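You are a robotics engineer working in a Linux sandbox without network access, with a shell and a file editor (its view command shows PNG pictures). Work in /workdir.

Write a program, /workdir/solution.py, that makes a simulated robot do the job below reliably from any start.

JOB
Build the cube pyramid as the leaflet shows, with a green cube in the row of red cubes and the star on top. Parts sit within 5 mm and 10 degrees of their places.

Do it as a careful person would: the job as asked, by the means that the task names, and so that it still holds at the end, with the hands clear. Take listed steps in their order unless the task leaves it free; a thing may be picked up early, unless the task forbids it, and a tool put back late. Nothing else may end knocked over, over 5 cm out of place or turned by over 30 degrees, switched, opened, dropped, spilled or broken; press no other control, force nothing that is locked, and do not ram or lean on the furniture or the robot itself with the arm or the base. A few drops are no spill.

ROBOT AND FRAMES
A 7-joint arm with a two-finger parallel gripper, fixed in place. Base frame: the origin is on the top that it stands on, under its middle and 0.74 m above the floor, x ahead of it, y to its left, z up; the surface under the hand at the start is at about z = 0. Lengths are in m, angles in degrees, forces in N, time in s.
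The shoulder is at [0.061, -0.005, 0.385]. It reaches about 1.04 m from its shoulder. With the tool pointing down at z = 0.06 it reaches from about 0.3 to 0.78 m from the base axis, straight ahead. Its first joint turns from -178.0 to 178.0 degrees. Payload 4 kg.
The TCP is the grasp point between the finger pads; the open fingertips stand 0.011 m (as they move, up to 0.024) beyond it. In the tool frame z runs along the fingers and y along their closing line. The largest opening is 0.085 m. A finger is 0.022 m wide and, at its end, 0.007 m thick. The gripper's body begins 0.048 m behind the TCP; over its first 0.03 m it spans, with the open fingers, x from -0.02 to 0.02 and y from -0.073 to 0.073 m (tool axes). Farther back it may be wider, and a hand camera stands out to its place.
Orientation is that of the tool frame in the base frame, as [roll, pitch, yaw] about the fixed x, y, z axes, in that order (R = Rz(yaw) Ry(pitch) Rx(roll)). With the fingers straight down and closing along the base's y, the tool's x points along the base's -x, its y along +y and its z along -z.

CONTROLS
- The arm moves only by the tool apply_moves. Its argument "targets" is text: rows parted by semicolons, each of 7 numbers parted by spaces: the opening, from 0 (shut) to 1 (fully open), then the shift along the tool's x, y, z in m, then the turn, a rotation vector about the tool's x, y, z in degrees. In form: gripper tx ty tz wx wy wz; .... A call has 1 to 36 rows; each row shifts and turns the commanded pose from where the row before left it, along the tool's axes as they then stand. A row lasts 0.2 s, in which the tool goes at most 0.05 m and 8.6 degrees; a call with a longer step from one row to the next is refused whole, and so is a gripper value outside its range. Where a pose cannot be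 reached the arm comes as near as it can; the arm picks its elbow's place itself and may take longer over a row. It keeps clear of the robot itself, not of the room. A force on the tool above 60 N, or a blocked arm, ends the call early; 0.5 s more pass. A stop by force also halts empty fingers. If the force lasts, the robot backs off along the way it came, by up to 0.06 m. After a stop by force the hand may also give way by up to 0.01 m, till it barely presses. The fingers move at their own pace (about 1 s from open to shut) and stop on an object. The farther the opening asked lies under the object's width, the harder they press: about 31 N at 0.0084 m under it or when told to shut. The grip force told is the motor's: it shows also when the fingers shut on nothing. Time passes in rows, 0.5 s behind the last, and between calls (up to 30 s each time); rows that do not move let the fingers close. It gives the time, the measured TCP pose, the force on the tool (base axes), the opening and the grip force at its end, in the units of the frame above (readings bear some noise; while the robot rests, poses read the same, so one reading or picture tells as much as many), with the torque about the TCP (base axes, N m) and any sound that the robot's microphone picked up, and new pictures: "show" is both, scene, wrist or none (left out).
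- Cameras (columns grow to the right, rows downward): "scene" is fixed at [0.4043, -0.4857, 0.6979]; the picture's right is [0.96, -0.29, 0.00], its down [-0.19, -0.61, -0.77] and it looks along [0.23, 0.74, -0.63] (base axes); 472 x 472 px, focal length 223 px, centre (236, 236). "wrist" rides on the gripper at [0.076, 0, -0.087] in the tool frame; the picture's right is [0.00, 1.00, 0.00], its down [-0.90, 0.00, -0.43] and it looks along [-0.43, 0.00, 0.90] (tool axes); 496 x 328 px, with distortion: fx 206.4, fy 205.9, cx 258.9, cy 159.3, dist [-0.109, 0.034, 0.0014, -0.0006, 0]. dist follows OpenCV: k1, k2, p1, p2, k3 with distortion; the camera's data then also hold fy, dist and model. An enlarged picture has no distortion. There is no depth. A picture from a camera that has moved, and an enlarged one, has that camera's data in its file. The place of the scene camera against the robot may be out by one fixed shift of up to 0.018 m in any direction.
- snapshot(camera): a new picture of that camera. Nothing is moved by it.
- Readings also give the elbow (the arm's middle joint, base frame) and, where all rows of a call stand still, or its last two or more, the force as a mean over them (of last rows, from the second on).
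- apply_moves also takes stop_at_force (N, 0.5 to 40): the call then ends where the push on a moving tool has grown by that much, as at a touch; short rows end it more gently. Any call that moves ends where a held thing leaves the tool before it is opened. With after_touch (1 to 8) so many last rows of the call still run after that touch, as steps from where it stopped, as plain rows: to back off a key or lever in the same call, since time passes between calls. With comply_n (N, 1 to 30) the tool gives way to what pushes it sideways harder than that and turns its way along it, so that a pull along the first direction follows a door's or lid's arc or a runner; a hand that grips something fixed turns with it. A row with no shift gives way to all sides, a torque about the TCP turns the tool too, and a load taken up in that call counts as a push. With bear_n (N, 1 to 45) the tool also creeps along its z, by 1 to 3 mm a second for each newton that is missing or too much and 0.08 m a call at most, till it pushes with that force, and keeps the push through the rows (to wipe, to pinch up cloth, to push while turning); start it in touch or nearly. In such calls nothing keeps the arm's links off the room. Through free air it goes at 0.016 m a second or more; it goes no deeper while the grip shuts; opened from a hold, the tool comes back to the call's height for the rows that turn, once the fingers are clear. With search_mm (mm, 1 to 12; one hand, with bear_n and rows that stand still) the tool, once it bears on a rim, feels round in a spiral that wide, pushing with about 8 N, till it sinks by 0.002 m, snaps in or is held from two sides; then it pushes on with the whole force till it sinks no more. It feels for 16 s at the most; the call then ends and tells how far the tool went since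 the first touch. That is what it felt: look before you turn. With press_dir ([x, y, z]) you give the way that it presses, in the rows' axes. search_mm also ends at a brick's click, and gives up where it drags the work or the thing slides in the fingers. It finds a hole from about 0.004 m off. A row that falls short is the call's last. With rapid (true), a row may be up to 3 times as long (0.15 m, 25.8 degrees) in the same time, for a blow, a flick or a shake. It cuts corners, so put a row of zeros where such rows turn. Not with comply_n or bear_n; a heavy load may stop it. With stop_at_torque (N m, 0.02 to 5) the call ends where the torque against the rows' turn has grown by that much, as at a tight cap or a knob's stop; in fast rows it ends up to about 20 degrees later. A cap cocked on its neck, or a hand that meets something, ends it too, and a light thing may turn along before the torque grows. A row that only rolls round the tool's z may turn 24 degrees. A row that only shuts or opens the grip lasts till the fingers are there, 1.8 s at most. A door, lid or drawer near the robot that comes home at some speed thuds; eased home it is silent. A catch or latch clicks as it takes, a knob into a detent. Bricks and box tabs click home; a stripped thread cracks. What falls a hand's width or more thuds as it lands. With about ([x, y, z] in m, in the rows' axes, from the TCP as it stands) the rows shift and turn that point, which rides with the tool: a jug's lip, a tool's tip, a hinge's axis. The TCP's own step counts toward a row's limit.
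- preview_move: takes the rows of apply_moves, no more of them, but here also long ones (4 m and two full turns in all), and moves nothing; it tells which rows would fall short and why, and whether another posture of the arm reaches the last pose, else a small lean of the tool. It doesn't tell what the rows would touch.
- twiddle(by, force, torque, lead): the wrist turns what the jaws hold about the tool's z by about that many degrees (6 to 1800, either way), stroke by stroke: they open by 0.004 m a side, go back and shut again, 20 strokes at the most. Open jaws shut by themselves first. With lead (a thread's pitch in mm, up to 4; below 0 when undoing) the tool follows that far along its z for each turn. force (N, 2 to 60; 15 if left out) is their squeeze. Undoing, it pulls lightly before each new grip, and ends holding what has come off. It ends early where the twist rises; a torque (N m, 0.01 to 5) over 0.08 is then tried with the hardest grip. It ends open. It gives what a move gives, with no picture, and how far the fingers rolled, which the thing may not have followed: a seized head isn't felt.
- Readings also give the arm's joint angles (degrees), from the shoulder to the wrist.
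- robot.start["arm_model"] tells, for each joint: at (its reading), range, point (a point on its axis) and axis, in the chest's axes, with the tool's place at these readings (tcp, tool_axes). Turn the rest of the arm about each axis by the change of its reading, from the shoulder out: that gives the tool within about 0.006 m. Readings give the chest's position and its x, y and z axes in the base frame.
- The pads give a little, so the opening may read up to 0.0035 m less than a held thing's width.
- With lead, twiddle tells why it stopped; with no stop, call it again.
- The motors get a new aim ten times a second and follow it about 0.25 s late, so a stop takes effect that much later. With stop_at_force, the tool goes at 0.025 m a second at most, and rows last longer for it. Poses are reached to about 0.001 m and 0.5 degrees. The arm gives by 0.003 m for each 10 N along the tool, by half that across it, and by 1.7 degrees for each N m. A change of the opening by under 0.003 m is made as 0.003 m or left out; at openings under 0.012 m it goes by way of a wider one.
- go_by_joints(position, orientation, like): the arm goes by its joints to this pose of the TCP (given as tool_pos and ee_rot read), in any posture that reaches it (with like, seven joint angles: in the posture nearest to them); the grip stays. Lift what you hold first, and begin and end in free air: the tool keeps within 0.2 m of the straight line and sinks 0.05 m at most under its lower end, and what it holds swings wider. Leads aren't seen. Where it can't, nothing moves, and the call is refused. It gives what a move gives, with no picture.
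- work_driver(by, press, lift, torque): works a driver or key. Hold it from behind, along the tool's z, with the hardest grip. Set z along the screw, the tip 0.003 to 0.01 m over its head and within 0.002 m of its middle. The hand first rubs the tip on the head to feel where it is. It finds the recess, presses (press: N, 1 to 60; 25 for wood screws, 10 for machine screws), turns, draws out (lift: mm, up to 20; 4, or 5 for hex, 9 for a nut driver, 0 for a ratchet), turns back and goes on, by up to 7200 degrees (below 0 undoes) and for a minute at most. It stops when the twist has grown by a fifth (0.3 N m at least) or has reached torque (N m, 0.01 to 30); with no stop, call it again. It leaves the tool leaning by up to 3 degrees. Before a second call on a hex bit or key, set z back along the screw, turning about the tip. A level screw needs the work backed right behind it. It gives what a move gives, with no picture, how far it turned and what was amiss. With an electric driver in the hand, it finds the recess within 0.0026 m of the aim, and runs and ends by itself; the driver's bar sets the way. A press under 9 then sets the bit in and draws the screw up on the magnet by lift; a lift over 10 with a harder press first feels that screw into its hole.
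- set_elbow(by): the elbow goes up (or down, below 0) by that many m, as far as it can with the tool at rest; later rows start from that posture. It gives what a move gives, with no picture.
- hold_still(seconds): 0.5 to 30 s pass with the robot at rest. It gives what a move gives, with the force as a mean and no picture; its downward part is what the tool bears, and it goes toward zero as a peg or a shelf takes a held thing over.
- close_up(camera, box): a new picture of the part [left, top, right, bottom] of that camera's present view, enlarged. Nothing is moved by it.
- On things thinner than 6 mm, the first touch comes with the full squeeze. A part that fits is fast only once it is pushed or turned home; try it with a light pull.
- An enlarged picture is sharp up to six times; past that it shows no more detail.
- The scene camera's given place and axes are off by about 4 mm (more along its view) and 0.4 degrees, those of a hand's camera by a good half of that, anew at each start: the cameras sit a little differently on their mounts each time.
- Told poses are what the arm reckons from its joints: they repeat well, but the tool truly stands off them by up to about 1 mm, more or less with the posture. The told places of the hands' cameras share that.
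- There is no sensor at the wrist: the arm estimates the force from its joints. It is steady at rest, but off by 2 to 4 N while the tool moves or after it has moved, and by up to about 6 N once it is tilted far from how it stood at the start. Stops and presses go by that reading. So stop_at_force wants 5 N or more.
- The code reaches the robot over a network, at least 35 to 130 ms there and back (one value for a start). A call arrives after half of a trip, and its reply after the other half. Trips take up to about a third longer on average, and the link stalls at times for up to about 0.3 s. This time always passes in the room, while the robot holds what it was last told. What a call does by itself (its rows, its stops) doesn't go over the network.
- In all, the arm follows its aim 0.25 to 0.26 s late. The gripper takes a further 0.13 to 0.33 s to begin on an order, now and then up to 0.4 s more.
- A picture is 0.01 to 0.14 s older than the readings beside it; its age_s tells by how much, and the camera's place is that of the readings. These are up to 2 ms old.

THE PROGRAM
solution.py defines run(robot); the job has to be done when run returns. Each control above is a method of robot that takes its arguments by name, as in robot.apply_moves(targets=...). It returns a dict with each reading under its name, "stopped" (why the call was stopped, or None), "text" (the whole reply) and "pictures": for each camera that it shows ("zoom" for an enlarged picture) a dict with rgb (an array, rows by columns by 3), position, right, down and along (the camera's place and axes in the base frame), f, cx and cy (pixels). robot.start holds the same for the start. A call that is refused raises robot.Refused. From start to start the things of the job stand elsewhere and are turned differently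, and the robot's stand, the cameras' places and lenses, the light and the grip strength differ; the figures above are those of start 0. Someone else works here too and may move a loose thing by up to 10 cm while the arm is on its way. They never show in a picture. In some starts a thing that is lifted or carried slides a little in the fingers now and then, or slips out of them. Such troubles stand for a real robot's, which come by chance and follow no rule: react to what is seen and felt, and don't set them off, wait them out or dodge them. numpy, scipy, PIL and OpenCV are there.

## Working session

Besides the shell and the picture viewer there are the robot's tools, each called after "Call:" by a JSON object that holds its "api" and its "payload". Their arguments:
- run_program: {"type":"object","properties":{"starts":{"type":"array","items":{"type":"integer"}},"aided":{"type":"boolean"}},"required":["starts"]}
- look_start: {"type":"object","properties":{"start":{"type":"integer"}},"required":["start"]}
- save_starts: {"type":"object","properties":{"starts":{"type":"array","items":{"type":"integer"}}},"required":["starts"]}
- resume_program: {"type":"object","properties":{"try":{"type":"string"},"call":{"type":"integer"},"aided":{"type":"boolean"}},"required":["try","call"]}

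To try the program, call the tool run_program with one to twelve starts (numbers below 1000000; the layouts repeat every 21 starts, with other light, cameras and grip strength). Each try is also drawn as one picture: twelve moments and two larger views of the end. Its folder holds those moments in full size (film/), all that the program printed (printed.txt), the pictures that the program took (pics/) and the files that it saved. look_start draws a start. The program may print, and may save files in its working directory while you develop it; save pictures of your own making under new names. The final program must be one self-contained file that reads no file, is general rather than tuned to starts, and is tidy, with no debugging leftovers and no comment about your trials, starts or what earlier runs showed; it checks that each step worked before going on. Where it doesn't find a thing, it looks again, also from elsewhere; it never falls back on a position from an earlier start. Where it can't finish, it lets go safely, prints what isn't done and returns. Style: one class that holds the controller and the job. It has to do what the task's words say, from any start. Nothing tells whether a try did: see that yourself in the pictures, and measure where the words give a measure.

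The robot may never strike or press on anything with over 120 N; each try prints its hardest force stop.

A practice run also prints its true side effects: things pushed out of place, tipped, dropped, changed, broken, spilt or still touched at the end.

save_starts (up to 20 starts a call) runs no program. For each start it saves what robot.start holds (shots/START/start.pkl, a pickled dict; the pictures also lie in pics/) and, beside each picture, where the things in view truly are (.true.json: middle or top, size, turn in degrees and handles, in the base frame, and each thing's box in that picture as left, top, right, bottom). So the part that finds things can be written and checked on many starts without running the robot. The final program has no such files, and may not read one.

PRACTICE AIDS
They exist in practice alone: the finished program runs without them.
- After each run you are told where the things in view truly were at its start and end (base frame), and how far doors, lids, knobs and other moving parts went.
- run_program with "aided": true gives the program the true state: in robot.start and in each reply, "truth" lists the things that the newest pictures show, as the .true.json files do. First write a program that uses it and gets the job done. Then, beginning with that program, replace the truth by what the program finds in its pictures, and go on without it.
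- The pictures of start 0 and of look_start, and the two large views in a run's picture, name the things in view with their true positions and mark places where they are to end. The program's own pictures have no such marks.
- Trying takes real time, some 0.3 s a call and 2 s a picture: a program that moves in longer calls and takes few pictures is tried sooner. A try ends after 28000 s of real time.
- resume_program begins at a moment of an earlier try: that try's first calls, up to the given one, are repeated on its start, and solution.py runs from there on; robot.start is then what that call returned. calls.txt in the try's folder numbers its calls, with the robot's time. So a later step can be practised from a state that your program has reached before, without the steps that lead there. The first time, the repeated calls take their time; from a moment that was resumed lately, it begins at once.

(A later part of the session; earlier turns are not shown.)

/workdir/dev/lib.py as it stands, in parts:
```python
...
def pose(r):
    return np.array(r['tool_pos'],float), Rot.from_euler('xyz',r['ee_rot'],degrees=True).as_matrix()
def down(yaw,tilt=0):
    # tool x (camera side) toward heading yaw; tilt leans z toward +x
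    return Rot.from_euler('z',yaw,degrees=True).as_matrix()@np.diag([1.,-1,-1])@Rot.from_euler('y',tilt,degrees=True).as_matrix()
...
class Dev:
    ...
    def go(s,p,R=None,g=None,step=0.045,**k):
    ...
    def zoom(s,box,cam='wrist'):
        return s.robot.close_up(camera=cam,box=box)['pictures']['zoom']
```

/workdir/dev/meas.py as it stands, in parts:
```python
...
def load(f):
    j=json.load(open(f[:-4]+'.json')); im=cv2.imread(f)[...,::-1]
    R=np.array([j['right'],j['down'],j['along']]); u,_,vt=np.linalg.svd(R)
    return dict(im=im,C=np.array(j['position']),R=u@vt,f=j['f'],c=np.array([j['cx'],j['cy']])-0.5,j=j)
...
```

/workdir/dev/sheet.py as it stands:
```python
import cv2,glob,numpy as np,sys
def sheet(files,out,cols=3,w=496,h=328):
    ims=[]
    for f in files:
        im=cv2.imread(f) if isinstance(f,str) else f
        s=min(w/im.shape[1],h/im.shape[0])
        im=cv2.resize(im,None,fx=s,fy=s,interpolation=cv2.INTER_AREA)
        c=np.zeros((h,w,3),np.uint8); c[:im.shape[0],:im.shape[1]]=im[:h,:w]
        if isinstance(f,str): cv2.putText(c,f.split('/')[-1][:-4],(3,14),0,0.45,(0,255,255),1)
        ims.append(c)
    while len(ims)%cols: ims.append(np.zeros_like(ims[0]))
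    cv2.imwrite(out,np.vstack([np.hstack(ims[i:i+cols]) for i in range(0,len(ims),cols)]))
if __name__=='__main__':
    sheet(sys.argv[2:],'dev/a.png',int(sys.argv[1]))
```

```bash
cd /workdir; cat dev/lib.py > solution.py; cat >> solution.py <<'E'
def run(robot):
    d=Dev(robot)
    s=robot.start['pictures']['scene']
    C,ri,dn,al=s['position'],s['right'],s['down'],s['along']
    d.go([0.42,0.05,0.35],down(100))
    d.go([0.42,-0.05,0.35],down(0))
    p=C+al*0.55+dn*0.1
    R=Rot.from_matrix(np.array([ri,np.cross(dn,ri),dn]).T).as_matrix()
    d.go(p,R); d.zoom([236-60,236-70,236+60,236+50],'scene')
    R2=R@Rot.from_euler('z',90,degrees=True).as_matrix()
    d.go(p,R2); d.zoom([236-60,236-70,236+60,236+50],'scene')
    d.go(p,R2,g=0.62);d.go(p,R2); d.zoom([236-40,236-20,236+40,236+60],'scene')
    d.go(p,R2,g=0.42);d.go(p,R2); d.zoom([236-40,236-20,236+40,236+60],'scene')
    d.go([0.5,-0.05,0.25],down(0),g=1)
    # robot foot
    d.zoom([0,230,150,380],'scene')
    # cube
    R=down(15); d.go([0.593,-0.088,0.12],R,g=0.7,show='wrist'); d.zoom([160,30,360,162])
    d.go([0.593,-0.088,0.028],R,show='wrist')
    d.go([0.593,-0.088,0.028],R,g=0.2,show='wrist')
    d.go([0.593,-0.088,0.1],R,show='wrist'); d.zoom([160,140,360,272])
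    R=down(0); d.go([0.46,0.0998,0.11],R,show='wrist'); d.zoom([130,80,390,252])
    d.go([0.46,0.0998,0.078],R,show='wrist'); d.zoom([130,100,390,272])
    r=d.go([0.46,0.0998,0.04],R,step=0.004,stop_at_force=6,show='wrist'); print(r['text'])
    r=robot.apply_moves(targets='0.2 0 0 0 0 0 0'); print(r['text']); d.r=r
    d.zoom([190,240,250,300],'scene')
    p,_=pose(r); d.go(p,g=0.65); d.go(p+[0,0,0.08],show='wrist')
    # star
    d.go([0.70,0.138,0.16],down(180-10),show='wrist') if False else None
    for yaw,tilt in ((21,0),(111,-30),(-69,-30)):
        R=down(yaw,tilt); d.go(np.array([0.776,0.138,0.04])-R[:,2]*0.09-[0.02,0,0],R,show='wrist'); d.zoom([200,80,320,200])
        d.go([0.7,0.138,0.18],down(21))
E
```

```text
(no output)
```

Call:
{"api": "run_program", "payload": {"starts": [0]}}

```text
start 0: the program ran to its end; ended at 47 s after 38 calls; force stops 0; side effects: none; picture: runs/006_start0/film.png
truly, at the start (base frame, m): cube middle [0.431, 0.265, 0.018], turned 153.0 degrees; cube middle [0.388, 0.171, 0.018], turned -90.0 degrees; cube middle [0.767, -0.028, 0.018], turned -53.0 degrees; cube middle [0.466, 0.188, 0.018], turned 99.0 degrees; cube middle [0.593, -0.088, 0.018], turned -75.0 degrees; cube middle [0.426, -0.076, 0.018], turned -164.0 degrees; cube middle [0.56, 0.249, 0.018], turned 165.0 degrees; cube middle [0.578, 0.132, 0.018], turned -49.0 degrees; cube middle [0.8, 0.041, 0.018], turned 131.0 degrees; cube middle [0.667, 0.162, 0.018], turned -3.0 degrees; cube middle [0.282, 0.165, 0.018], turned 38.0 degrees; cube middle [0.154, 0.159, 0.018], turned 152.0 degrees; cube middle [0.577, 0.017, 0.018], turned -164.0 degrees; cube middle [0.415, 0.036, 0.018], turned 55.0 degrees; cube middle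 [0.243, 0.235, 0.018], turned 5.0 degrees; star topper middle [0.776, 0.138, 0.032], turned -159.0 degrees
truly, at the end (base frame, m): cube middle [0.431, 0.265, 0.018], turned 153.0 degrees; cube middle [0.388, 0.171, 0.018], turned -90.0 degrees; cube middle [0.767, -0.028, 0.018], turned -53.0 degrees; cube middle [0.466, 0.188, 0.018], turned 99.0 degrees; cube middle [0.462, 0.1, 0.054], turned -90.0 degrees; cube middle [0.426, -0.076, 0.018], turned -164.0 degrees; cube middle [0.56, 0.249, 0.018], turned 165.0 degrees; cube middle [0.578, 0.132, 0.018], turned -49.0 degrees; cube middle [0.8, 0.041, 0.018], turned 131.0 degrees; cube middle [0.667, 0.162, 0.018], turned -3.0 degrees; cube middle [0.282, 0.165, 0.018], turned 38.0 degrees; cube middle [0.154, 0.159, 0.018], turned 152.0 degrees; cube middle [0.577, 0.017, 0.018], turned -164.0 degrees; cube middle [0.415, 0.036, 0.018], turned 55.0 degrees; cube middle [0.243, 0.235, 0.018], turned 5.0 degrees; star topper middle [0.776, 0.138, 0.032], turned -159.0 degrees
 0.3 -0.2 -0.4] [14.1, 46.8, 0.7, 113.9, -2.2, 19.1, -12.0] stopped in row 5: the force on the tool changed by as much as was asked; the commanded pose now lies on the row's line, as far along as the tool got 29.7 F [-0.5, 4.9, 1.4] 0.036 30.8
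time: 29.7
tool_pos: [0.46, 0.1, 0.0666]
ee_rot: [-179.7, -0.2, -0.4]
contact_force: [-0.5, 4.9, 1.4]
ft_torque: [-0.75, -0.12, 0.05]
gripper_width: 0.036
gripper_force: 30.8
joint angles: [14.1, 46.8, 0.7, 113.9, -2.2, 19.1, -12.0]
elbow: [0.359, 0.07, 0.673]
joints allow a turn about the tool's z of: [220.0, -250.0]
chest position: [-0.0001, 0.0, 0.3847]
chest axes: [[1.0, 0.0, 0.0], [0.0, 1.0, 0.0], [0.0, 0.0, 1.0]]
stopped in row 5: the force on the tool changed by as much as was asked; the commanded pose now lies on the row's line, as far along as the tool got
time: 30.6
tool_pos: [0.46, 0.1, 0.0666]
ee_rot: [-179.7, -0.2, -0.4]
contact_force: [-0.5, 5.0, 1.1]
mean force: [-0.5, 4.98, 1.25]
ft_torque: [-0.77, -0.11, 0.03]
gripper_width: 0.036
gripper_force: 31.0
joint angles: [14.1, 46.8, 0.7, 113.9, -2.2, 19.1, -12.0]
elbow: [0.359, 0.07, 0.673]
joints allow a turn about the tool's z of: [220.0, -250.0]
chest position: [-0.0001, 0.0, 0.3847]
chest axes: [[1.0, 0.0, 0.0], [0.0, 1.0, 0.0], [0.0, 0.0, 1.0]]
go [0.46   0.1    0.0666] err mm [ 0.1  0.1 -0.1] deg [-0.5  0.1 -0. ] [14.9, 46.9, 1.2, 113.6, -2.1, 19.5, -12.4] None 32.0 F [-1.1, 5.1, 0.6] 0.0557 0.1
go [0.46   0.1    0.1466] err mm [-1.1 -0.7  0.4] deg [ 0.1 -0.   0.1] [15.1, 36.0, 1.8, 112.8, -1.7, 31.2, -12.6] None 33.0 F [0.2, 2.0, 0.3] 0.056 0.1
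go [0.756 0.138 0.13 ] err mm [ 0.7  0.6 -1.1] deg [0.17 0.39 0.1 ] [10.5, 74.1, -2.8, 27.4, 2.5, 78.9, 9.3] None 35.3 F [-0.9, 0.6, 1.0] 0.056 0.0
go [0.7   0.138 0.18 ] err mm [-0.5  0.5  0.6] deg [ 0.05 -0.41 -0.  ] [10.9, 58.7, -3.2, 52.6, 3.0, 68.3, 7.3] None 36.5 F [0.3, 2.0, 0.8] 0.0557 0.1
go [0.7399 0.18   0.1179] err mm [ 0.1 -0.4 -0.3] deg [-0.4  -0.06  0.15] [27.4, 75.6, -0.3, 33.9, 31.4, 76.5, 74.6] None 39.5 F [-1.2, 1.5, 2.1] 0.056 0.1
go [0.7   0.138 0.18 ] err mm [ 0.2  0.1 -0.5] deg [ 0.15  0.16 -0.3 ] [10.8, 59.3, -3.2, 51.4, 2.7, 69.4, 7.4] None 42.7 F [-0.6, 2.8, -0.4] 0.056 0.1
go [0.7721 0.096  0.1179] err mm [-39.1  21.9  32.9] deg [ -7.04 -16.26  45.91] [4.5, 83.8, -0.9, 2.9, -11.2, 102.9, -27.3] None 44.8 F [0.7, 1.6, 0.4] 0.0557 0.0
go [0.7   0.138 0.18 ] err mm [-0.9  0.7 -0.8] deg [-0.09 -0.04  0.4 ] [11.5, 59.0, -1.8, 52.1, 1.8, 68.9, 8.3] None 46.9 F [-0.7, 2.7, 0.4] 0.0557 0.2
```

```bash
cd /workdir; grep '^go' runs/006_start0/printed.txt | cut -c1-200 | head -16; ls runs/006_start0/pics/*zoom.png; cd runs/006_start0/pics; python3 - <<'E'
import glob,sys
sys.path.insert(0,'/workdir/dev')
from sheet import sheet
z=sorted(glob.glob('*zoom.png'))
sheet(z[:5]+[z[9]],'/workdir/dev/a.png',3,472,472)
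sheet(z[5:9]+z[10:]+sorted(glob.glob('*wrist.png'))[2:4],'/workdir/dev/b.png',3)
E
```

```text
go [0.42 0.05 0.35] err mm [-0.4 -0.4  0.1] deg [-0.1  -0.02 -0.1 ] [-1.6, 11.5, -11.1, 104.7, 2.5, 63.9, 89.4] None 2.8 F [-0.1, 1.9, 0.7] 0.0853 0.2
go [ 0.42 -0.05  0.35] err mm [0.6 0.4 0.4] deg [ 0.1 -0.  -0.1] [-2.3, 11.0, 7.0, 105.0, -1.6, 64.1, 9.8] None 6.0 F [1.6, 1.0, 1.5] 0.0853 0.1
go [ 0.5103 -0.14    0.2715] err mm [ 0.1  0.6 -0. ] deg [-0.    0.    0.45] [16.9, 39.9, 18.9, 90.7, 27.7, 66.7, -32.2] None 8.0 F [1.0, 3.3, 2.1] 0.0853 0.0
go [ 0.5103 -0.14    0.2715] err mm [-0.2  0.6 -0.5] deg [ 0.21  0.02 -0.31] [30.6, 45.0, 43.3, 90.9, 10.4, 62.5, -107.3] None 11.1 F [-1.5, 4.9, 0.5] 0.0853 0.1
go [ 0.5103 -0.14    0.2715] err mm [ 0.4 -0.6 -0.1] deg [ 0.23  0.09 -0.18] [30.4, 45.0, 43.3, 90.8, 10.4, 62.6, -107.1] None 12.5 F [-1.8, 5.2, 0.9] 0.0531 0.0
go [ 0.5103 -0.14    0.2715] err mm [ 0.2 -0.1  0.2] deg [-0.25  0.24  0.32] [30.8, 45.1, 43.4, 91.0, 10.9, 62.4, -107.2] None 13.4 F [-2.1, 4.2, 0.9] 0.0531 0.0
go [ 0.5103 -0.14    0.2715] err mm [-0.   0.3  0.3] deg [-0.07 -0.22  0.04] [30.9, 44.9, 43.5, 91.2, 10.7, 62.1, -107.5] None 14.8 F [-1.3, 4.8, 1.0] 0.0365 0.1
go [ 0.5103 -0.14    0.2715] err mm [-0.   0.2  0.3] deg [-0.07 -0.22  0.04] [30.9, 44.9, 43.5, 91.2, 10.7, 62.1, -107.5] None 15.6 F [-1.4, 4.6, 1.1] 0.0365 0.1
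go [ 0.5  -0.05  0.25] err mm [ 0.1  0.  -0.1] deg [0.1 0.  0.1] [-8.9, 28.2, -3.1, 100.6, 1.7, 51.3, 5.2] None 19.4 F [-1.2, 3.6, 0.9] 0.0847 0.0
go [ 0.593 -0.088  0.12 ] err mm [ 0.5 -1.4 -0.6] deg [-0.03  0.51 -0.3 ] [-12.7, 50.6, -5.4, 85.1, 6.1, 45.1, 19.6] None 21.0 F [-2.2, 1.6, 3.0] 0.06 0.0
go [ 0.593 -0.088  0.028] err mm [-0.4  0.3  0.3] deg [ 0.13 -0.48  0.1 ] [-12.3, 59.7, -4.7, 86.6, 6.9, 33.6, 19.4] None 22.5 F [0.0, 2.5, 1.8] 0.06 0.0
go [ 0.593 -0.088  0.028] err mm [-1.   0.1  0. ] deg [-0.17  0.26  0.1 ] [-11.9, 59.9, -4.3, 85.9, 7.0, 34.7, 19.1] None 24.0 F [-0.1, 3.1, 1.7] 0.036 30.1
go [ 0.593 -0.088  0.1  ] err mm [ 0.5 -0.1 -0.3] deg [ 0.12 -0.07 -0.3 ] [-12.7, 52.3, -5.3, 86.2, 6.2, 41.8, 19.5] None 25.1 F [-0.1, 1.8, -0.7] 0.036 30.8
go [0.46   0.0998 0.11  ] err mm [-0.8 -0.8  0. ] deg [-0.3 -0.1  0.5] [15.0, 40.8, 1.4, 113.6, -1.4, 25.5, -12.2] None 27.1 F [-0.9, 2.9, -0.6] 0.036 30.8
go [0.46   0.0998 0.078 ] err mm [ 0.6  1.  -0.1] deg [ 0.5  0.2 -0.4] [13.8, 45.4, 0.4, 113.4, -2.2, 21.4, -11.8] None 28.0 F [0.2, 0.9, -0.3] 0.036 30.4
go [0.46   0.0998 0.04  ] err mm [ 0.   0.2 26.6] deg [ 0.3 -0.2 -0.4] [14.1, 46.8, 0.7, 113.9, -2.2, 19.1, -12.0] stopped in row 5: the force on the tool changed by as much as was asked; the commande
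runs/006_start0/pics/005_zoom.png
runs/006_start0/pics/008_zoom.png
runs/006_start0/pics/011_zoom.png
runs/006_start0/pics/014_zoom.png
runs/006_start0/pics/017_zoom.png
runs/006_start0/pics/019_zoom.png
runs/006_start0/pics/024_zoom.png
runs/006_start0/pics/026_zoom.png
runs/006_start0/pics/028_zoom.png
runs/006_start0/pics/032_zoom.png
runs/006_start0/pics/036_zoom.png
runs/006_start0/pics/040_zoom.png
runs/006_start0/pics/044_zoom.png
```

View /workdir/dev/a.png

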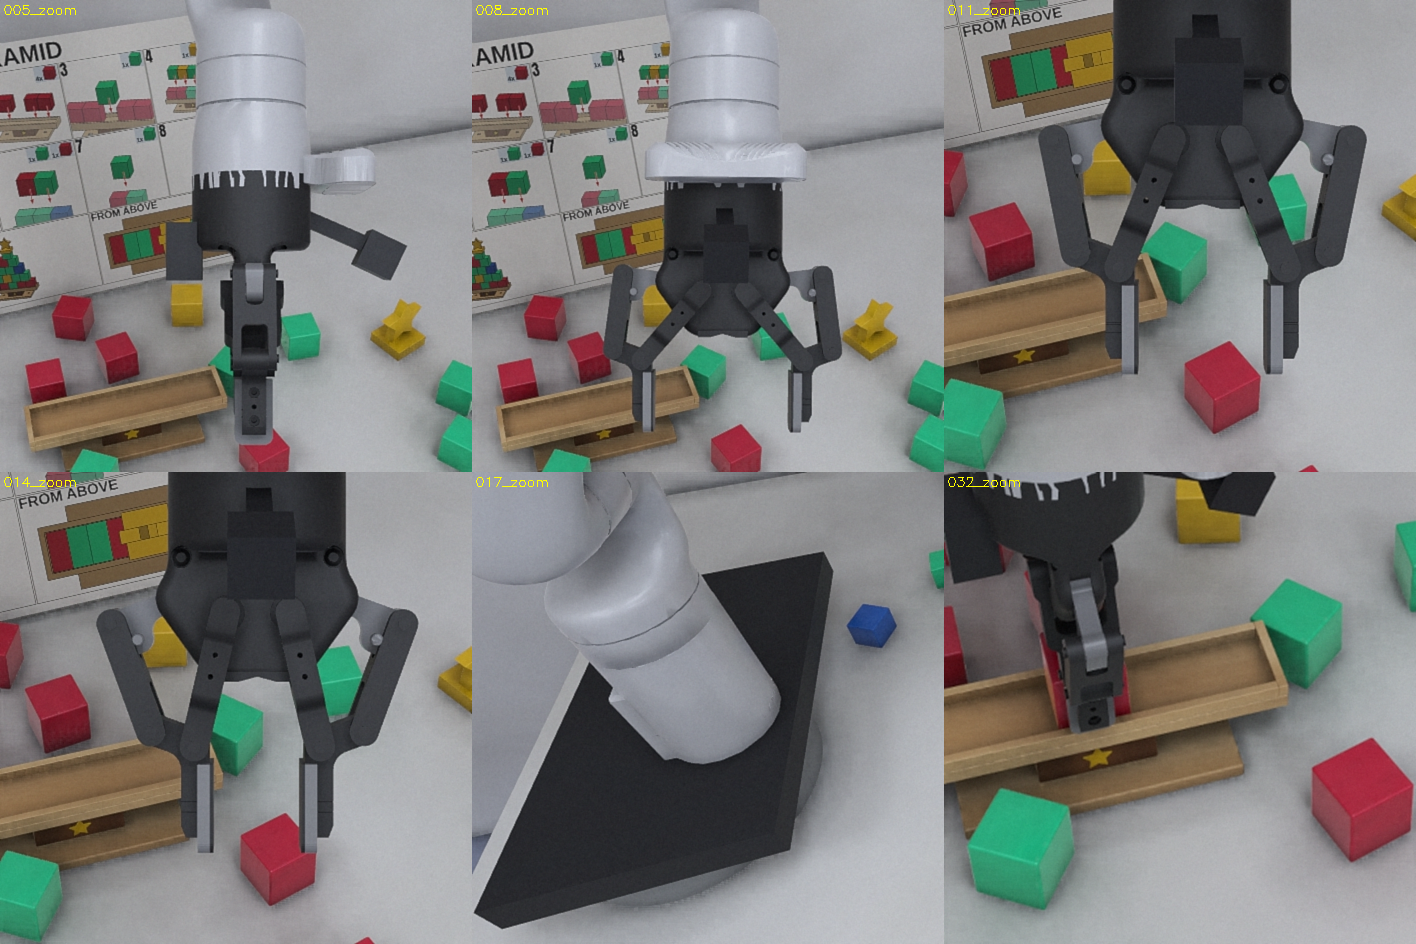

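View /workdir/dev/b.png

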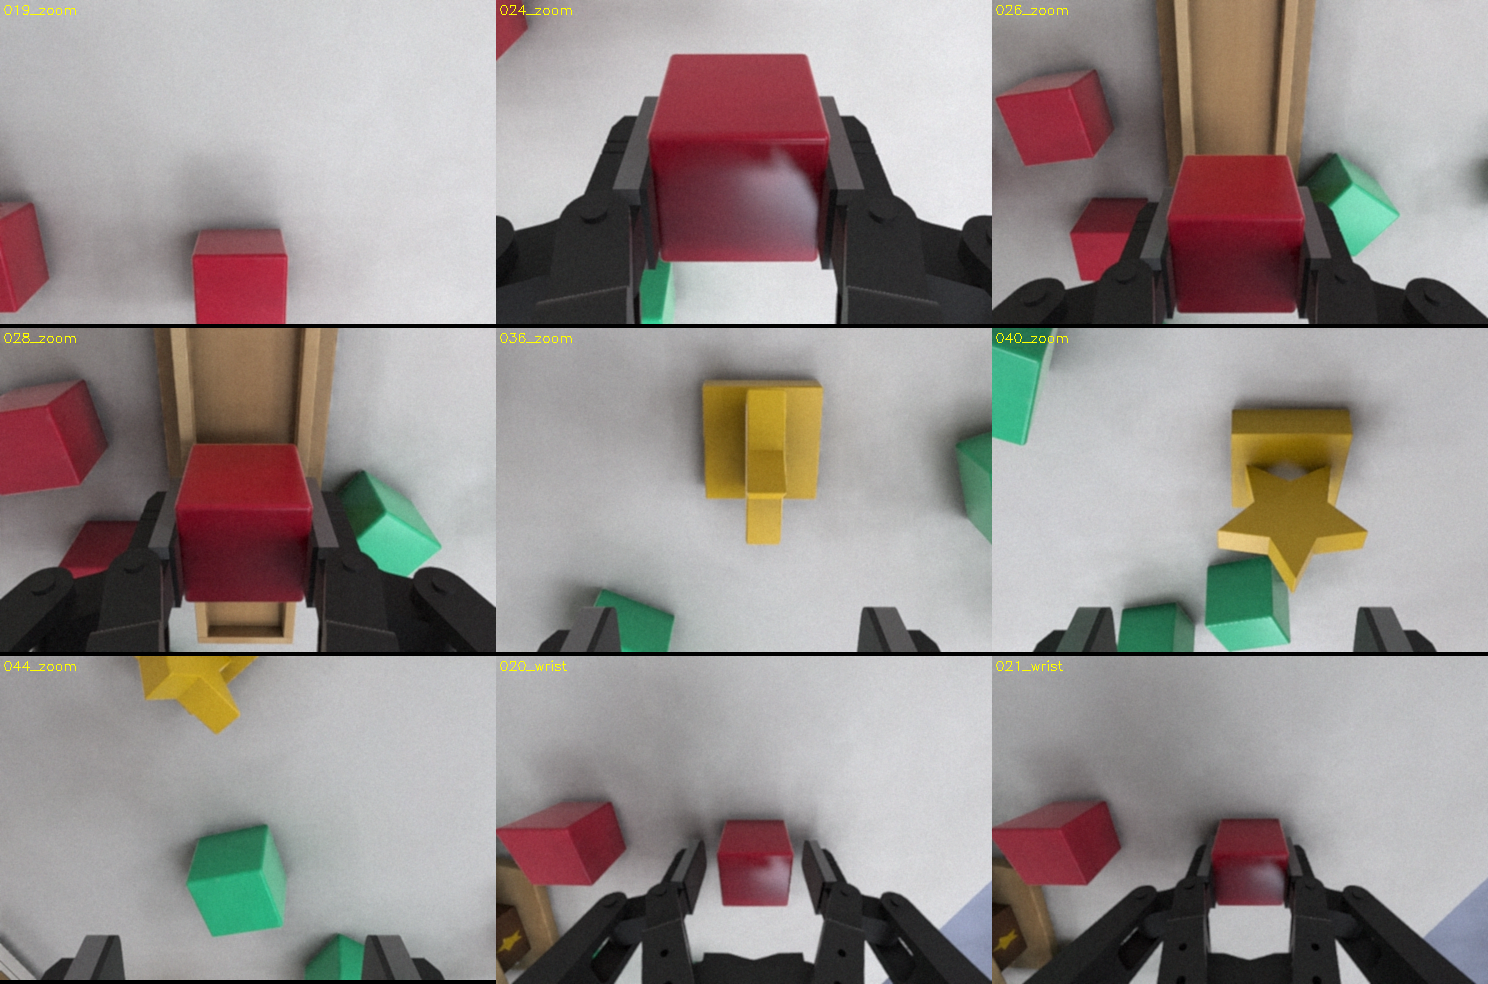

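```bash
cd /workdir; cat > dev/col.py <<'E'
import pickle,numpy as np,cv2,json,sys
sys.path.insert(0,'dev')
from sheet import sheet
def balance(rgb):
    im=rgb.astype(np.float32)
    px=im[::4,::4].reshape(-1,3)
    px=px[px.mean(1)>np.percentile(px.mean(1),45)]
    ch=px/px.mean(1,keepdims=True)
    m=np.median(ch,0)
    for r in (0.1,0.05,0.03):
        k=np.linalg.norm(ch-m,axis=1)<r
        if k.sum()>10: m=np.median(ch[k],0)
    return im/np.median(px[k],0)
def classify(im):
    h,s,v=cv2.split(cv2.cvtColor(cv2.GaussianBlur(im,(0,0),0.7),cv2.COLOR_RGB2HSV))
    L=np.zeros(h.shape,np.uint8)
    lit=v>0.16
    L[lit&(s>0.2)&((h>320)|(h<8))]=1
    L[lit&(s>0.2)&(h>125)&(h<180)]=2
    L[lit&(s>0.33)&(h>200)&(h<245)]=3
    L[lit&(s>0.2)&(h>18)&(h<=42)]=5
    L[lit&(s>0.35)&(h>40)&(h<65)]=4
    return L,h,s,v
PAL=np.array([[200,200,200],[0,0,255],[0,200,0],[255,0,0],[0,255,255],[40,90,140],[0,0,0]],np.uint8)
if __name__=='__main__':
    out=[]
    st={k:[] for k in range(1,6)}
    for i in range(40):
        s=pickle.load(open(f'shots/{i}/start.pkl','rb'))
        for cam in ('scene','wrist'):
            im=balance(s['pictures'][cam]['rgb']); L,h,sa,v=classify(im)
            if i in (1,8,10,12,16,17): out.append(PAL[L])
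            if cam=='wrist':
                row=[]
                for k in range(1,6):
                    m=cv2.erode((L==k).astype(np.uint8),np.ones((5,5)))>0
                    if m.sum()>20: row.append(f"{k}:h{np.percentile((h[m]+60)%360-60,[5,95]).round().astype(int)} s{np.percentile(sa[m],[5,95]).round(2)}")
                if i%4==0: print(i,*row)
    sheet(out,'dev/a.png',4,380,330)
E
python3 dev/col.py
```

```text
0 1:h[-10  -5] s[0.38 0.78] 2:h[148 158] s[0.37 0.79] 3:h[220 225] s[0.59 0.67] 4:h[42 47] s[0.56 0.87] 5:h[26 36] s[0.21 0.48]
4 1:h[-11  -5] s[0.52 0.75] 2:h[150 159] s[0.5 0.8] 3:h[218 222] s[0.61 0.8 ] 4:h[44 47] s[0.65 0.88] 5:h[30 36] s[0.35 0.44]
8 1:h[-11  -5] s[0.5  0.81] 2:h[149 158] s[0.46 0.79] 4:h[42 46] s[0.51 0.78] 5:h[30 35] s[0.36 0.47]
12 1:h[-10  -6] s[0.4  0.76] 2:h[153 158] s[0.54 0.76] 4:h[45 47] s[0.64 0.9 ] 5:h[31 36] s[0.38 0.48]
16 1:h[-9 -4] s[0.39 0.8 ] 2:h[148 158] s[0.38 0.78] 3:h[219 221] s[0.53 0.72] 4:h[44 47] s[0.61 0.92] 5:h[30 37] s[0.32 0.57]
20 1:h[-10  -6] s[0.39 0.77] 2:h[149 157] s[0.5  0.75] 3:h[219 220] s[0.65 0.71] 4:h[43 46] s[0.69 0.92] 5:h[31 35] s[0.34 0.48]
24 1:h[-12  -5] s[0.4  0.81] 2:h[149 159] s[0.4  0.78] 3:h[220 223] s[0.6  0.67] 4:h[42 47] s[0.72 0.82] 5:h[28 35] s[0.22 0.46]
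28 1:h[-18  -5] s[0.26 0.8 ] 2:h[149 160] s[0.36 0.78] 3:h[218 222] s[0.6  0.76] 4:h[43 47] s[0.63 0.88] 5:h[30 37] s[0.21 0.45]
32 1:h[-10  -7] s[0.56 0.77] 2:h[152 157] s[0.55 0.78] 3:h[218 222] s[0.57 0.74] 4:h[43 46] s[0.63 0.93] 5:h[29 34] s[0.39 0.53]
36 1:h[-14  -6] s[0.37 0.72] 2:h[148 159] s[0.43 0.74] 3:h[219 221] s[0.5  0.61] 4:h[42 46] s[0.63 0.8 ] 5:h[28 35] s[0.29 0.52]
```

View /workdir/dev/a.png

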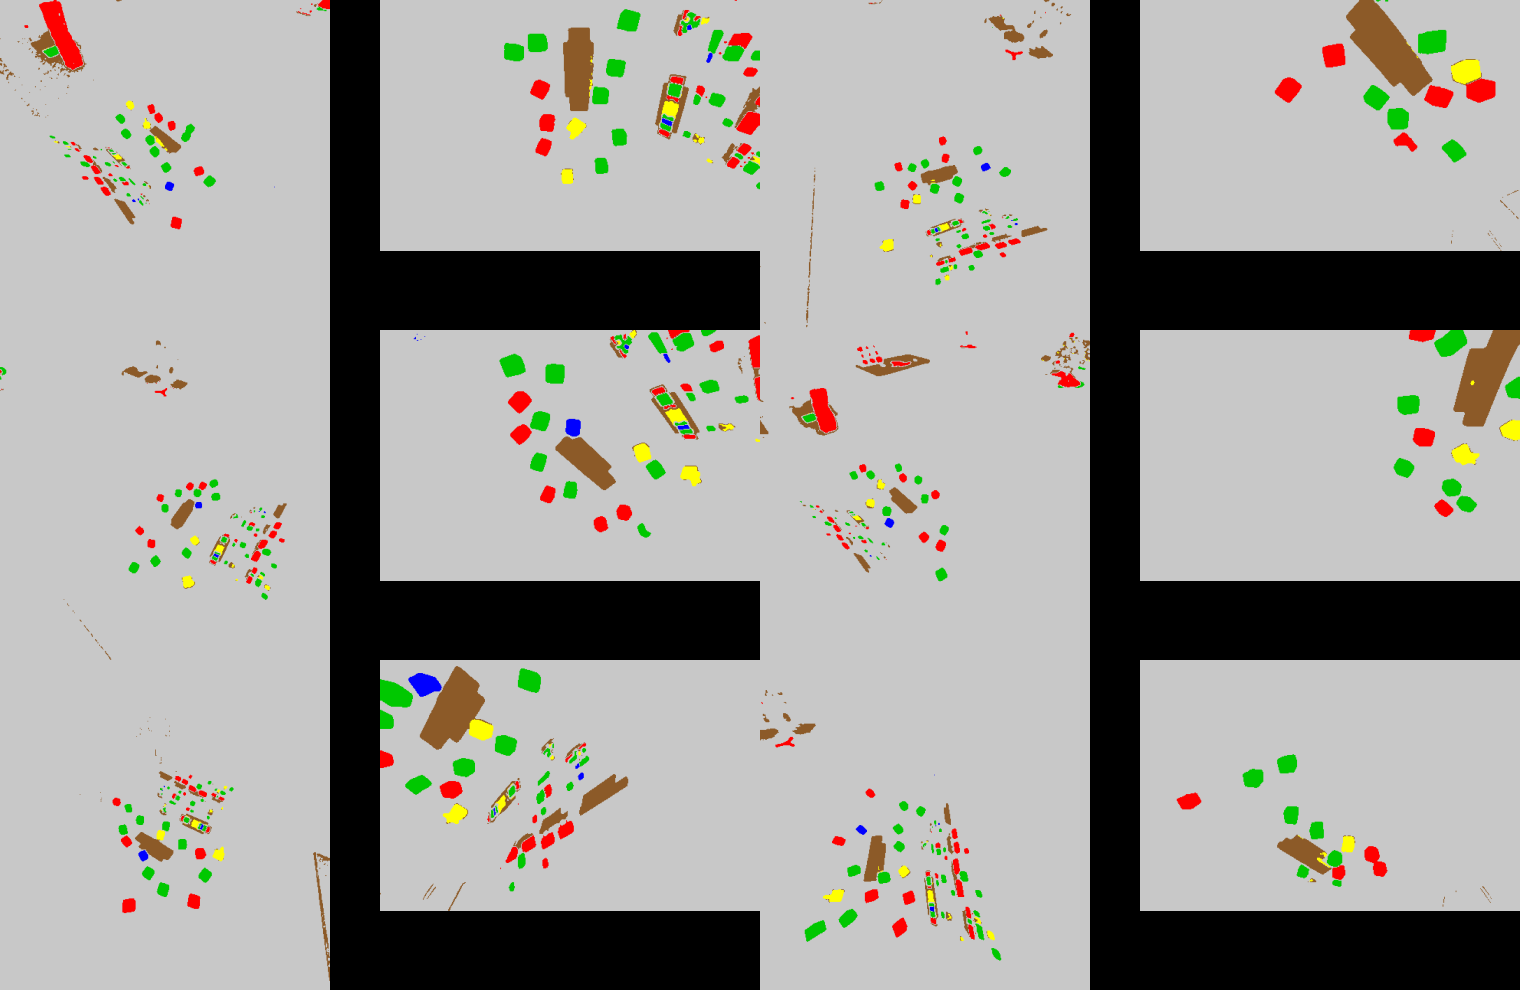

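```bash
cd /workdir; cat > dev/p1_head.py <<'E'
"""Build the leaflet's cube pyramid on its stand and put the star on top.

Every part is found by its colour, fitted as a 3D model to the edges in the wrist camera's
pictures, gripped where the hand has room, measured again in the fingers and set down against
the stand as the same picture shows it. Poses are 4x4 matrices; lengths are in metres.
"""
import itertools
from types import SimpleNamespace as Record

import cv2
import numpy as np
from scipy.ndimage import map_coordinates
from scipy.optimize import least_squares
from scipy.spatial import ConvexHull
from scipy.spatial.transform import Rotation

RED, GREEN, BLUE, YELLOW, WOOD = 1, 2, 3, 4, 5
COLOUR_NAMES = {RED: "red", GREEN: "green", BLUE: "blue", YELLOW: "yellow"}

# The leaflet's rows, from the bottom up and from left to right as seen from the front.
ROWS = [
    [RED, RED, GREEN, RED, RED],
    [GREEN, YELLOW, GREEN, GREEN],
    [GREEN, GREEN, BLUE],
    [RED, GREEN],
    [GREEN],
]

CUBE = 0.036
PITCH = 0.0374
TRAY_OUTER = (0.099, 0.024)
TRAY_INNER = (0.094, 0.019)
TRAY_FLOOR = 0.036
TRAY_RIM = 0.042
STAR_BASE = 0.043
STAR_BASE_HEIGHT = 0.011
STAR_HEIGHT = 0.063
STAR_RADIUS = 0.028
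STAR_THICKNESS = 0.012

FULL_OPENING = 0.085
UP = np.array([0.0, 0.0, 1.0])


# Geometry

def make_pose(position=(0, 0, 0), rotation=None):
    pose = np.eye(4)
    pose[:3, 3] = position
    if rotation is not None:
        pose[:3, :3] = rotation
    return pose


def turn(axis, angle):
    return Rotation.from_rotvec(np.eye(3)["xyz".index(axis)] * angle).as_matrix()


def flat_pose(x, y, z, yaw):
    return make_pose((x, y, z), turn("z", yaw))


def twist_pose(twist):
    return make_pose(twist[:3], Rotation.from_rotvec(twist[3:]).as_matrix())


def tool_pose(position, heading, lean=0.0):
    """The tool with its camera side toward the heading and its fingers leaning that way."""
    return make_pose(position, turn("z", heading) @ np.diag([1.0, -1, -1]) @ turn("y", lean))


def shifted(pose, shift):
    return make_pose(pose[:3, 3] + shift, pose[:3, :3])


def carry(pose, points):
    return points @ pose[:3, :3].T + pose[:3, 3]


def yaw_of(pose):
    return np.arctan2(pose[1, 0], pose[0, 0])


def wrap(angle, period=2 * np.pi):
    return (angle + period / 2) % period - period / 2


def angle_between(a, b):
    return Rotation.from_matrix(a[:3, :3].T @ b[:3, :3]).magnitude()


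def distance(a, b):
    return np.linalg.norm(a[:3, 3] - b[:3, 3])


def convex(points):
    """A convex solid: its corners and the outward planes of its faces."""
    points = np.asarray(points, float)
    return Record(corners=points, planes=np.unique(ConvexHull(points).equations.round(6), axis=0))


def block(xs, ys, zs):
    return convex(list(itertools.product(xs, ys, zs)))


def moved(solids, pose):
    result = []
    for solid in solids:
        normals = solid.planes[:, :3] @ pose[:3, :3].T
        planes = np.c_[normals, solid.planes[:, 3] - normals @ pose[:3, 3]]
        result.append(Record(corners=carry(pose, solid.corners), planes=planes))
    return result


def gaps(points, solids):
    """For each point, a lower bound of its distance to the solids; below zero inside one."""
    result = np.full(len(points), np.inf)
    for solid in solids:
        result = np.minimum(result, (points @ solid.planes[:, :3].T + solid.planes[:, 3]).max(1))
    return result


def hidden(points, eye, solids, margin=0.0):
    """Which points have one of the solids, grown by the margin, between them and the eye."""
    result = np.zeros(len(points), bool)
    for solid in solids:
        height = points @ solid.planes[:, :3].T + solid.planes[:, 3] - margin
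        rise = (eye - points) @ solid.planes[:, :3].T
        crossing = -height / np.where(np.abs(rise) < 1e-12, 1e-12, rise)
        enter = np.where(rise < -1e-12, crossing, 0).max(1)
        leave = np.where(rise >= -1e-12, crossing, 1).min(1)
        result |= np.maximum(enter, 0) < np.minimum(leave, 1)
    return result


def ring_edges(corners):
    return list(zip(corners, np.roll(corners, -1, axis=0)))


def rectangle(half_x, half_y, z):
    return np.array([(-half_x, -half_y, z), (half_x, -half_y, z),
                     (half_x, half_y, z), (-half_x, half_y, z)])


def prism_edges(bottom, top):
    return ring_edges(bottom) + ring_edges(top) + list(zip(bottom, top))


def make_shape(solids, edges, spacing):
    """A model made of convex solids, with points and tangents strewn along its edges."""
    points, tangents = [], []
    for start, end in edges:
        length = np.linalg.norm(end - start)
        count = max(2, round(length / spacing))
        for share in np.linspace(0.14, 0.86, count):
            points.append(start + share * (end - start))
            tangents.append((end - start) / length)
    return Record(solids=solids, points=np.array(points), tangents=np.array(tangents))


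def cube_shape():
    half = CUBE / 2
    edge = half - 0.0003
    edges = prism_edges(rectangle(edge, edge, -edge), rectangle(edge, edge, edge))
    return make_shape([block(*[(-half, half)] * 3)], edges, 0.004)


def star_shape():
    """The topper about its middle, with the star's faces across y."""
    half, foot = STAR_BASE / 2, -STAR_HEIGHT / 2
    bottom, top = rectangle(half, half, foot), rectangle(half, half, foot + STAR_BASE_HEIGHT)
    hub = np.array([0, 0, STAR_HEIGHT / 2 - STAR_RADIUS])
    angles = np.arange(10) * np.pi / 5
    radii = STAR_RADIUS * np.tile([1.0, 0.45], 5)
    outline = hub + np.c_[np.sin(angles), np.zeros(10), np.cos(angles)] * radii[:, None]
    across = np.array([0, STAR_THICKNESS / 2, 0])
    solids = [convex([*bottom, *top])]
    for tip in range(0, 10, 2):
        kite = np.array([hub, outline[tip - 1], outline[tip], outline[tip + 1]])
        solids.append(convex([*(kite - across), *(kite + across)]))
    edges = prism_edges(bottom, top) + prism_edges(outline - across, outline + across)
    return make_shape(solids, edges, 0.004)


def stand_shape():
    """The stand on the table: x runs along the row, and the front faces -y."""
    (long, wide), (inner_long, inner_wide) = TRAY_OUTER, TRAY_INNER
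    solids = [block((-long, long), (-wide, wide), (0.031, TRAY_RIM)),
              block((-0.072, 0.072), (-0.04, 0.04), (0.0, 0.007)),
              block((-0.032, 0.032), (-0.018, 0.018), (0.007, 0.031))]
    edges = (ring_edges(rectangle(long, wide, TRAY_RIM))
             + ring_edges(rectangle(inner_long, inner_wide, TRAY_RIM)))
    return make_shape(solids, edges, 0.004)


def finger_reach(opening):
    """How far the fingertips stand beyond the TCP; they swing on links as the hand opens."""
    link = 0.0572
    return 0.0243 - link + np.sqrt(link ** 2 - (opening / 2 - 0.005) ** 2)


def finger_solids(opening):
    """The fingers, their links and the palm, in the tool frame."""
    gap, tip = opening / 2, finger_reach(opening)
    pad = [(gap, tip), (gap + 0.0075, tip), (gap + 0.0145, tip - 0.006),
           (gap + 0.0145, tip - 0.04), (gap, tip - 0.04)]
    links = [(gap, tip - 0.038), (gap + 0.0145, tip - 0.038), (gap + 0.031, tip - 0.044),
             (0.063 + 0.26 * gap, -0.082), (0.066, -0.095), (0.006, -0.08)]
    solids = [block((-0.02, 0.02), (-0.03, 0.03), (-0.105, -0.048))]
    for side in (-1, 1):
        for outline, half in ((pad, 0.011), (links, 0.02)):
            solids.append(convex([(x, side * y, z) for x in (-half, half) for y, z in outline]))
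    return solids


CUBE_SHAPE, STAR_SHAPE, STAND_SHAPE = cube_shape(), star_shape(), stand_shape()


# Pictures

def white_balanced(rgb):
    """The picture scaled so that the commonest bright tint, the table's, is white."""
    image = rgb.astype(np.float32)
    pixels = image[::4, ::4].reshape(-1, 3) + 1
    pixels = pixels[pixels.mean(1) >= np.percentile(pixels.mean(1), 45)]
    tints = pixels / pixels.mean(1, keepdims=True)
    near = np.linalg.norm(tints - 1, axis=1) < 0.26
    if near.sum() < 50:
        return image / 200
    for radius in (0.1, 0.05, 0.03):
        offsets = np.linalg.norm(tints - np.median(tints[near], axis=0), axis=1)
        near = offsets <= max(radius, np.percentile(offsets, 1))
    return image / np.median(pixels[near], axis=0)


def colour_labels(image):
    hue, saturation, value = cv2.split(cv2.cvtColor(image, cv2.COLOR_RGB2HSV))
    labels = np.zeros(hue.shape, np.uint8)
    labels[(saturation > 0.22) & ((hue > 320) | (hue < 8))] = RED
    labels[(saturation > 0.22) & (hue > 125) & (hue < 180)] = GREEN
    labels[(saturation > 0.36) & (hue > 200) & (hue < 245)] = BLUE
    labels[(saturation > 0.22) & (hue > 18) & (hue < 42)] = WOOD
    labels[(saturation > np.where(hue > 42, 0.33, 0.55)) & (hue > 39) & (hue < 65)] = YELLOW
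    labels[value < 0.16] = 0
    return labels


def make_view(picture):
    """A picture without distortion, with its colour labels and its camera's told pose."""
    image = white_balanced(picture["rgb"])
    centre = np.array([picture["cx"], picture["cy"]]) - 0.5
    valid = np.ones(image.shape[:2], np.uint8)
    if picture.get("dist") is not None:
        lens = np.array([[picture["f"], 0, centre[0]], [0, picture["fy"], centre[1]], [0, 0, 1]])
        border = np.array([image.shape[1], image.shape[0]]) // 20
        centre = centre + border
        ideal = np.array([[picture["f"], 0, centre[0]], [0, picture["f"], centre[1]], [0, 0, 1]])
        size = (int(image.shape[1] + 2 * border[0]), int(image.shape[0] + 2 * border[1]))
        maps = cv2.initUndistortRectifyMap(lens, np.array(picture["dist"], float), None, ideal,
                                           size, cv2.CV_32FC1)
        image = cv2.remap(image, *maps, cv2.INTER_LINEAR, borderMode=cv2.BORDER_REPLICATE)
        valid = cv2.remap(valid, *maps, cv2.INTER_NEAREST)
    image = cv2.GaussianBlur(image, (0, 0), 0.7)
    axes = np.array([picture["right"], picture["down"], picture["along"]]).T
    told = make_pose(picture["position"], Rotation.from_matrix(axes).as_matrix())
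    return Record(image=image, labels=colour_labels(image) * valid, valid=valid > 0, told=told,
                  pose=told, f=picture["f"], centre=centre, hand=[])


def project(view, points):
    local = (points - view.pose[:3, 3]) @ view.pose[:3, :3]
    return local[..., :2] / np.maximum(local[..., 2:], 1e-3) * view.f + view.centre


def pixel_rays(view, pixels):
    flat = (np.atleast_2d(pixels) - view.centre) / view.f
    return np.c_[flat, np.ones(len(flat))] @ view.pose[:3, :3].T


def on_level(view, pixels, z):
    """Where the pixels' rays meet the level z."""
    rays, eye = pixel_rays(view, pixels), view.pose[:3, 3]
    return eye + rays * ((z - eye[2]) / np.minimum(rays[:, 2], -1e-6))[:, None]


def values_at(array, pixels):
    """The array's values at the pixels, and zero outside it."""
    cols, rows = np.moveaxis(np.round(np.clip(pixels, -1, 1e4)).astype(int), -1, 0)
    inside = (cols >= 0) & (rows >= 0) & (cols < array.shape[1]) & (rows < array.shape[0])
    return np.where(inside, array[rows * inside, cols * inside], array.dtype.type(0))


def silhouette(view, corner_sets):
    mask = np.zeros(view.labels.shape, np.uint8)
    for corners in corner_sets:
        pixels = np.clip(project(view, corners), -2e4, 2e4)
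        hull = cv2.convexHull(np.round(pixels * 8).astype(np.int32))
        cv2.fillConvexPoly(mask, hull, 1, shift=3)
    return mask > 0


def outline_of(view, shape, pose):
    return silhouette(view, [carry(pose, solid.corners) for solid in shape.solids])


def blobs(mask, least):
    """The mask's connected patches of at least that many pixels, the largest first."""
    count, index, stats, _ = cv2.connectedComponentsWithStats(mask.astype(np.uint8), None, 4)
    areas = stats[:, cv2.CC_STAT_AREA]
    return [index == i for i in np.argsort(-areas) if i > 0 and areas[i] >= least]


def middle_of(mask):
    moments = cv2.moments(mask.astype(np.uint8), True)
    return np.array([moments["m10"], moments["m01"]]) / max(moments["m00"], 1)


def match_outline(view, shape, blob, known, rests, yaws):
    """The pose, among turns of the resting poses, whose outline covers the blob best."""
    best = (0.0, None)
    middle = middle_of(blob)
    for rest, yaw in itertools.product(rests, yaws):
        level = max(rest[2, 3], CUBE / 2)
        aim = on_level(view, middle, level)[0]
        pose = flat_pose(aim[0], aim[1], 0, yaw) @ rest
        outline = outline_of(view, shape, pose) & known
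        if outline.any():
            pose = shifted(pose, aim - on_level(view, middle_of(outline), level)[0])
            outline = outline_of(view, shape, pose) & known
            share = np.count_nonzero(outline & blob) / np.count_nonzero(outline | blob)
            if share > best[0]:
                best = (share, pose)
    return best
E
cat > dev/t1.py <<'E'
import sys,pickle,time; sys.path.insert(0,'dev')
from p1_head import *
for i in range(21):
    s=pickle.load(open(f'shots/{i}/start.pkl','rb'))
    tp=make_pose(s['tool_pos'],Rotation.from_euler('xyz',s['ee_rot'],degrees=True).as_matrix())
    line=f'{i} '
    t=time.time()
    for cam in ('scene','wrist'):
        v=make_view(s['pictures'][cam])
        known=v.valid&~np.isin(v.labels,(1,2,3,4))
        if cam=='wrist': known&=~silhouette(v,[q.corners for q in moved(finger_solids(.085),tp)])
        c=[]
        for b in blobs(v.labels==WOOD,80)[:6]:
            sc,p=match_outline(v,STAND_SHAPE,b,known,[np.eye(4)],np.radians(np.arange(0,180,6)))
            if p is not None: c.append((round(sc,2),*p[:2,3].round(3).tolist(),round(np.degrees(yaw_of(p)))))
        line+=f' {cam}: {sorted(c)[::-1][:2]}'
    print(line,round(time.time()-t,1))
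E
python3 dev/t1.py
```

```text
0  scene: [(np.float64(0.85), 0.475, 0.122, 0), (np.float64(0.78), 1.994, 0.163, 72)] wrist: [(np.float64(0.9), 0.459, 0.1, 0), (np.float64(0.35), 0.495, 0.642, 96)] 0.2
1  scene: [(np.float64(0.81), 0.47, 0.233, 0), (np.float64(0.22), 0.353, 0.61, 168)] wrist: [(np.float64(0.88), 0.459, 0.257, 0), (np.float64(0.44), 0.555, 0.523, 6)] 0.2
2  scene: [(np.float64(0.83), 0.419, -0.116, 138), (np.float64(0.44), 1.13, -0.772, 18)] wrist: [(np.float64(0.91), 0.396, -0.115, 138), (np.float64(0.3), 0.603, 0.191, 144)] 0.2
3  scene: [(np.float64(0.84), 0.415, 0.26, 0), (np.float64(0.47), 1.878, 0.652, 0)] wrist: [(np.float64(0.92), 0.403, 0.255, 0), (np.float64(0.48), 0.607, 0.506, 0)] 0.2
4  scene: [(np.float64(0.82), 0.393, 0.231, 174), (np.float64(0.36), 0.43, 0.477, 174)] wrist: [(np.float64(0.83), 0.406, 0.252, 0), (np.float64(0.45), 0.245, 0.718, 0)] 0.1
5  scene: [(np.float64(0.85), 0.37, 0.247, 0), (np.float64(0.7), -0.777, -0.898, 90)] wrist: [(np.float64(0.86), 0.357, 0.251, 0), (np.float64(0.46), 0.22, 0.714, 6)] 0.2
6  scene: [(np.float64(0.87), 0.404, 0.202, 0), (np.float64(0.36), 0.525, 0.477, 6)] wrist: [(np.float64(0.9), 0.416, 0.2, 0), (np.float64(0.42), 0.55, 0.466, 12)] 0.2
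7  scene: [(np.float64(0.86), 0.515, 0.272, 0), (np.float64(0.47), 1.366, 0.559, 156)] wrist: [(np.float64(0.54), 0.501, 0.242, 174), (np.float64(0.48), 0.358, 0.699, 6)] 0.1
8  scene: [(np.float64(0.83), 0.453, 0.252, 48), (np.float64(0.65), 0.185, -1.194, 168)] wrist: [(np.float64(0.9), 0.464, 0.254, 48), (np.float64(0.02), 0.489, 0.412, 60)] 0.1
9  scene: [(np.float64(0.86), 0.399, 0.27, 0), (np.float64(0.58), 2.352, 0.759, 54)] wrist: [(np.float64(0.66), 0.422, 0.244, 174), (np.float64(0.54), 0.383, 0.712, 162)] 0.1
10  scene: [(np.float64(0.8), 0.269, 0.474, 42), (np.float64(0.7), 0.283, -1.1, 150)] wrist: [(np.float64(0.85), 0.252, 0.465, 42), (np.float64(0.28), 0.112, 0.687, 60)] 0.2
11  scene: [(np.float64(0.85), 0.528, 0.156, 48), (np.float64(0.39), 0.663, -0.117, 48)] wrist: [(np.float64(0.9), 0.522, 0.176, 48), (np.float64(0.25), 0.66, -0.058, 36)] 0.1
12  scene: [(np.float64(0.8), 0.466, 0.26, 0), (np.float64(0.57), 0.873, -5.713, 48)] wrist: [(np.float64(0.9), 0.455, 0.252, 0)] 0.1
13  scene: [(np.float64(0.85), 0.446, 0.301, 42), (np.float64(0.3), 0.581, 0.058, 60)] wrist: [(np.float64(0.89), 0.45, 0.311, 42), (np.float64(0.27), 0.595, 0.082, 36)] 0.2
14  scene: [(np.float64(0.87), 0.503, 0.057, 0), (np.float64(0.42), 1.526, 0.069, 174)] wrist: [(np.float64(0.75), 0.499, 0.046, 174), (np.float64(0.38), 0.36, 0.445, 6)] 0.1
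15  scene: [(np.float64(0.87), 0.402, 0.141, 6), (np.float64(0.4), 0.467, 0.415, 6)] wrist: [(np.float64(0.88), 0.424, 0.153, 0), (np.float64(0.64), 0.483, 0.431, 0)] 0.1
16  scene: [(np.float64(0.9), 0.408, -0.172, 132), (np.float64(0.44), 0.595, 0.513, 102)] wrist: [(np.float64(0.88), 0.393, -0.182, 132), (np.float64(0.43), 0.617, 0.175, 138)] 0.2
17  scene: [(np.float64(0.84), 0.476, 0.266, 42), (np.float64(0.8), 0.475, -1.31, 138)] wrist: [(np.float64(0.85), 0.471, 0.253, 42)] 0.1
18  scene: [(np.float64(0.82), 0.488, 0.256, 0), (np.float64(0.44), 2.65, -0.952, 36)] wrist: [(np.float64(0.86), 0.51, 0.25, 0), (np.float64(0.41), 0.588, 0.509, 6)] 0.2
19  scene: [(np.float64(0.86), 0.197, -0.409, 90), (np.float64(0.74), -0.923, 0.69, 42)] wrist: [(np.float64(0.89), 0.208, -0.403, 90), (np.float64(0.05), 0.517, -0.542, 114)] 0.2
20  scene: [(np.float64(0.87), 0.517, 0.179, 48), (np.float64(0.7), -0.124, -0.59, 54)] wrist: [(np.float64(0.85), 0.517, 0.167, 42), (np.float64(0.56), 0.64, -0.063, 48)] 0.1
```

```bash
cd /workdir; cat dev/p1_head.py > solution.py; cat dev/lib.py >> solution.py; cat >> solution.py <<'E'
def run(robot):
    d=Dev(robot)
    v=make_view(robot.start['pictures']['scene'])
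    known=v.valid&~np.isin(v.labels,(1,2,3,4))
    c=[match_outline(v,STAND_SHAPE,b,known,[np.eye(4)],np.radians(np.arange(0,180,3))) for b in blobs(v.labels==WOOD,80)[:6]]
    c=[k for k in c if k[1] is not None and np.hypot(*k[1][:2,3])<0.8]
    S=max(c,key=lambda k:k[0])[1]
    bearing=np.arctan2(S[1,3],S[0,3]-0.06)
    p,R=pose(d.r)
    d.go([p[0],p[1],0.42])
    j=d.r['joint angles']
    rel=np.degrees(wrap(yaw_of(S)-bearing,np.pi/2))
    hs=sorted([h for h in rel+np.arange(-2,3)*90 if abs(h)<=165],reverse=j[6]>0)
    p0,_=pose(d.r)
    for k,h in enumerate(hs):
        T=tool_pose(S[:3,3]+[0,0,0.42],bearing+np.radians(h),0.15)
        d.go(T[:3,3],T[:3,:3],show='wrist')
    for u in (-1,1):
        px=project(v,carry(S,np.array([0,0.27*u,0.13])))
        n=int(np.clip(0.27*v.f/np.linalg.norm(v.pose[:3,3]-S[:3,3]),40,110))
        px=np.clip(px,n,472-n).astype(int)
        # side with more coloured patches
        sub=v.labels[px[1]-n:px[1]+n,px[0]-n:px[0]+n]
        cnt=sum(len(blobs(sub==k,2)) for k in (1,2,3))
        if u==-1 or cnt>best[0]: best=(cnt,[int(px[0]-n),int(px[1]-n),int(px[0]+n),int(px[1]+n)])
    d.zoom(best[1],'scene')
    print('done')
E
```

```text
(no output)
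```

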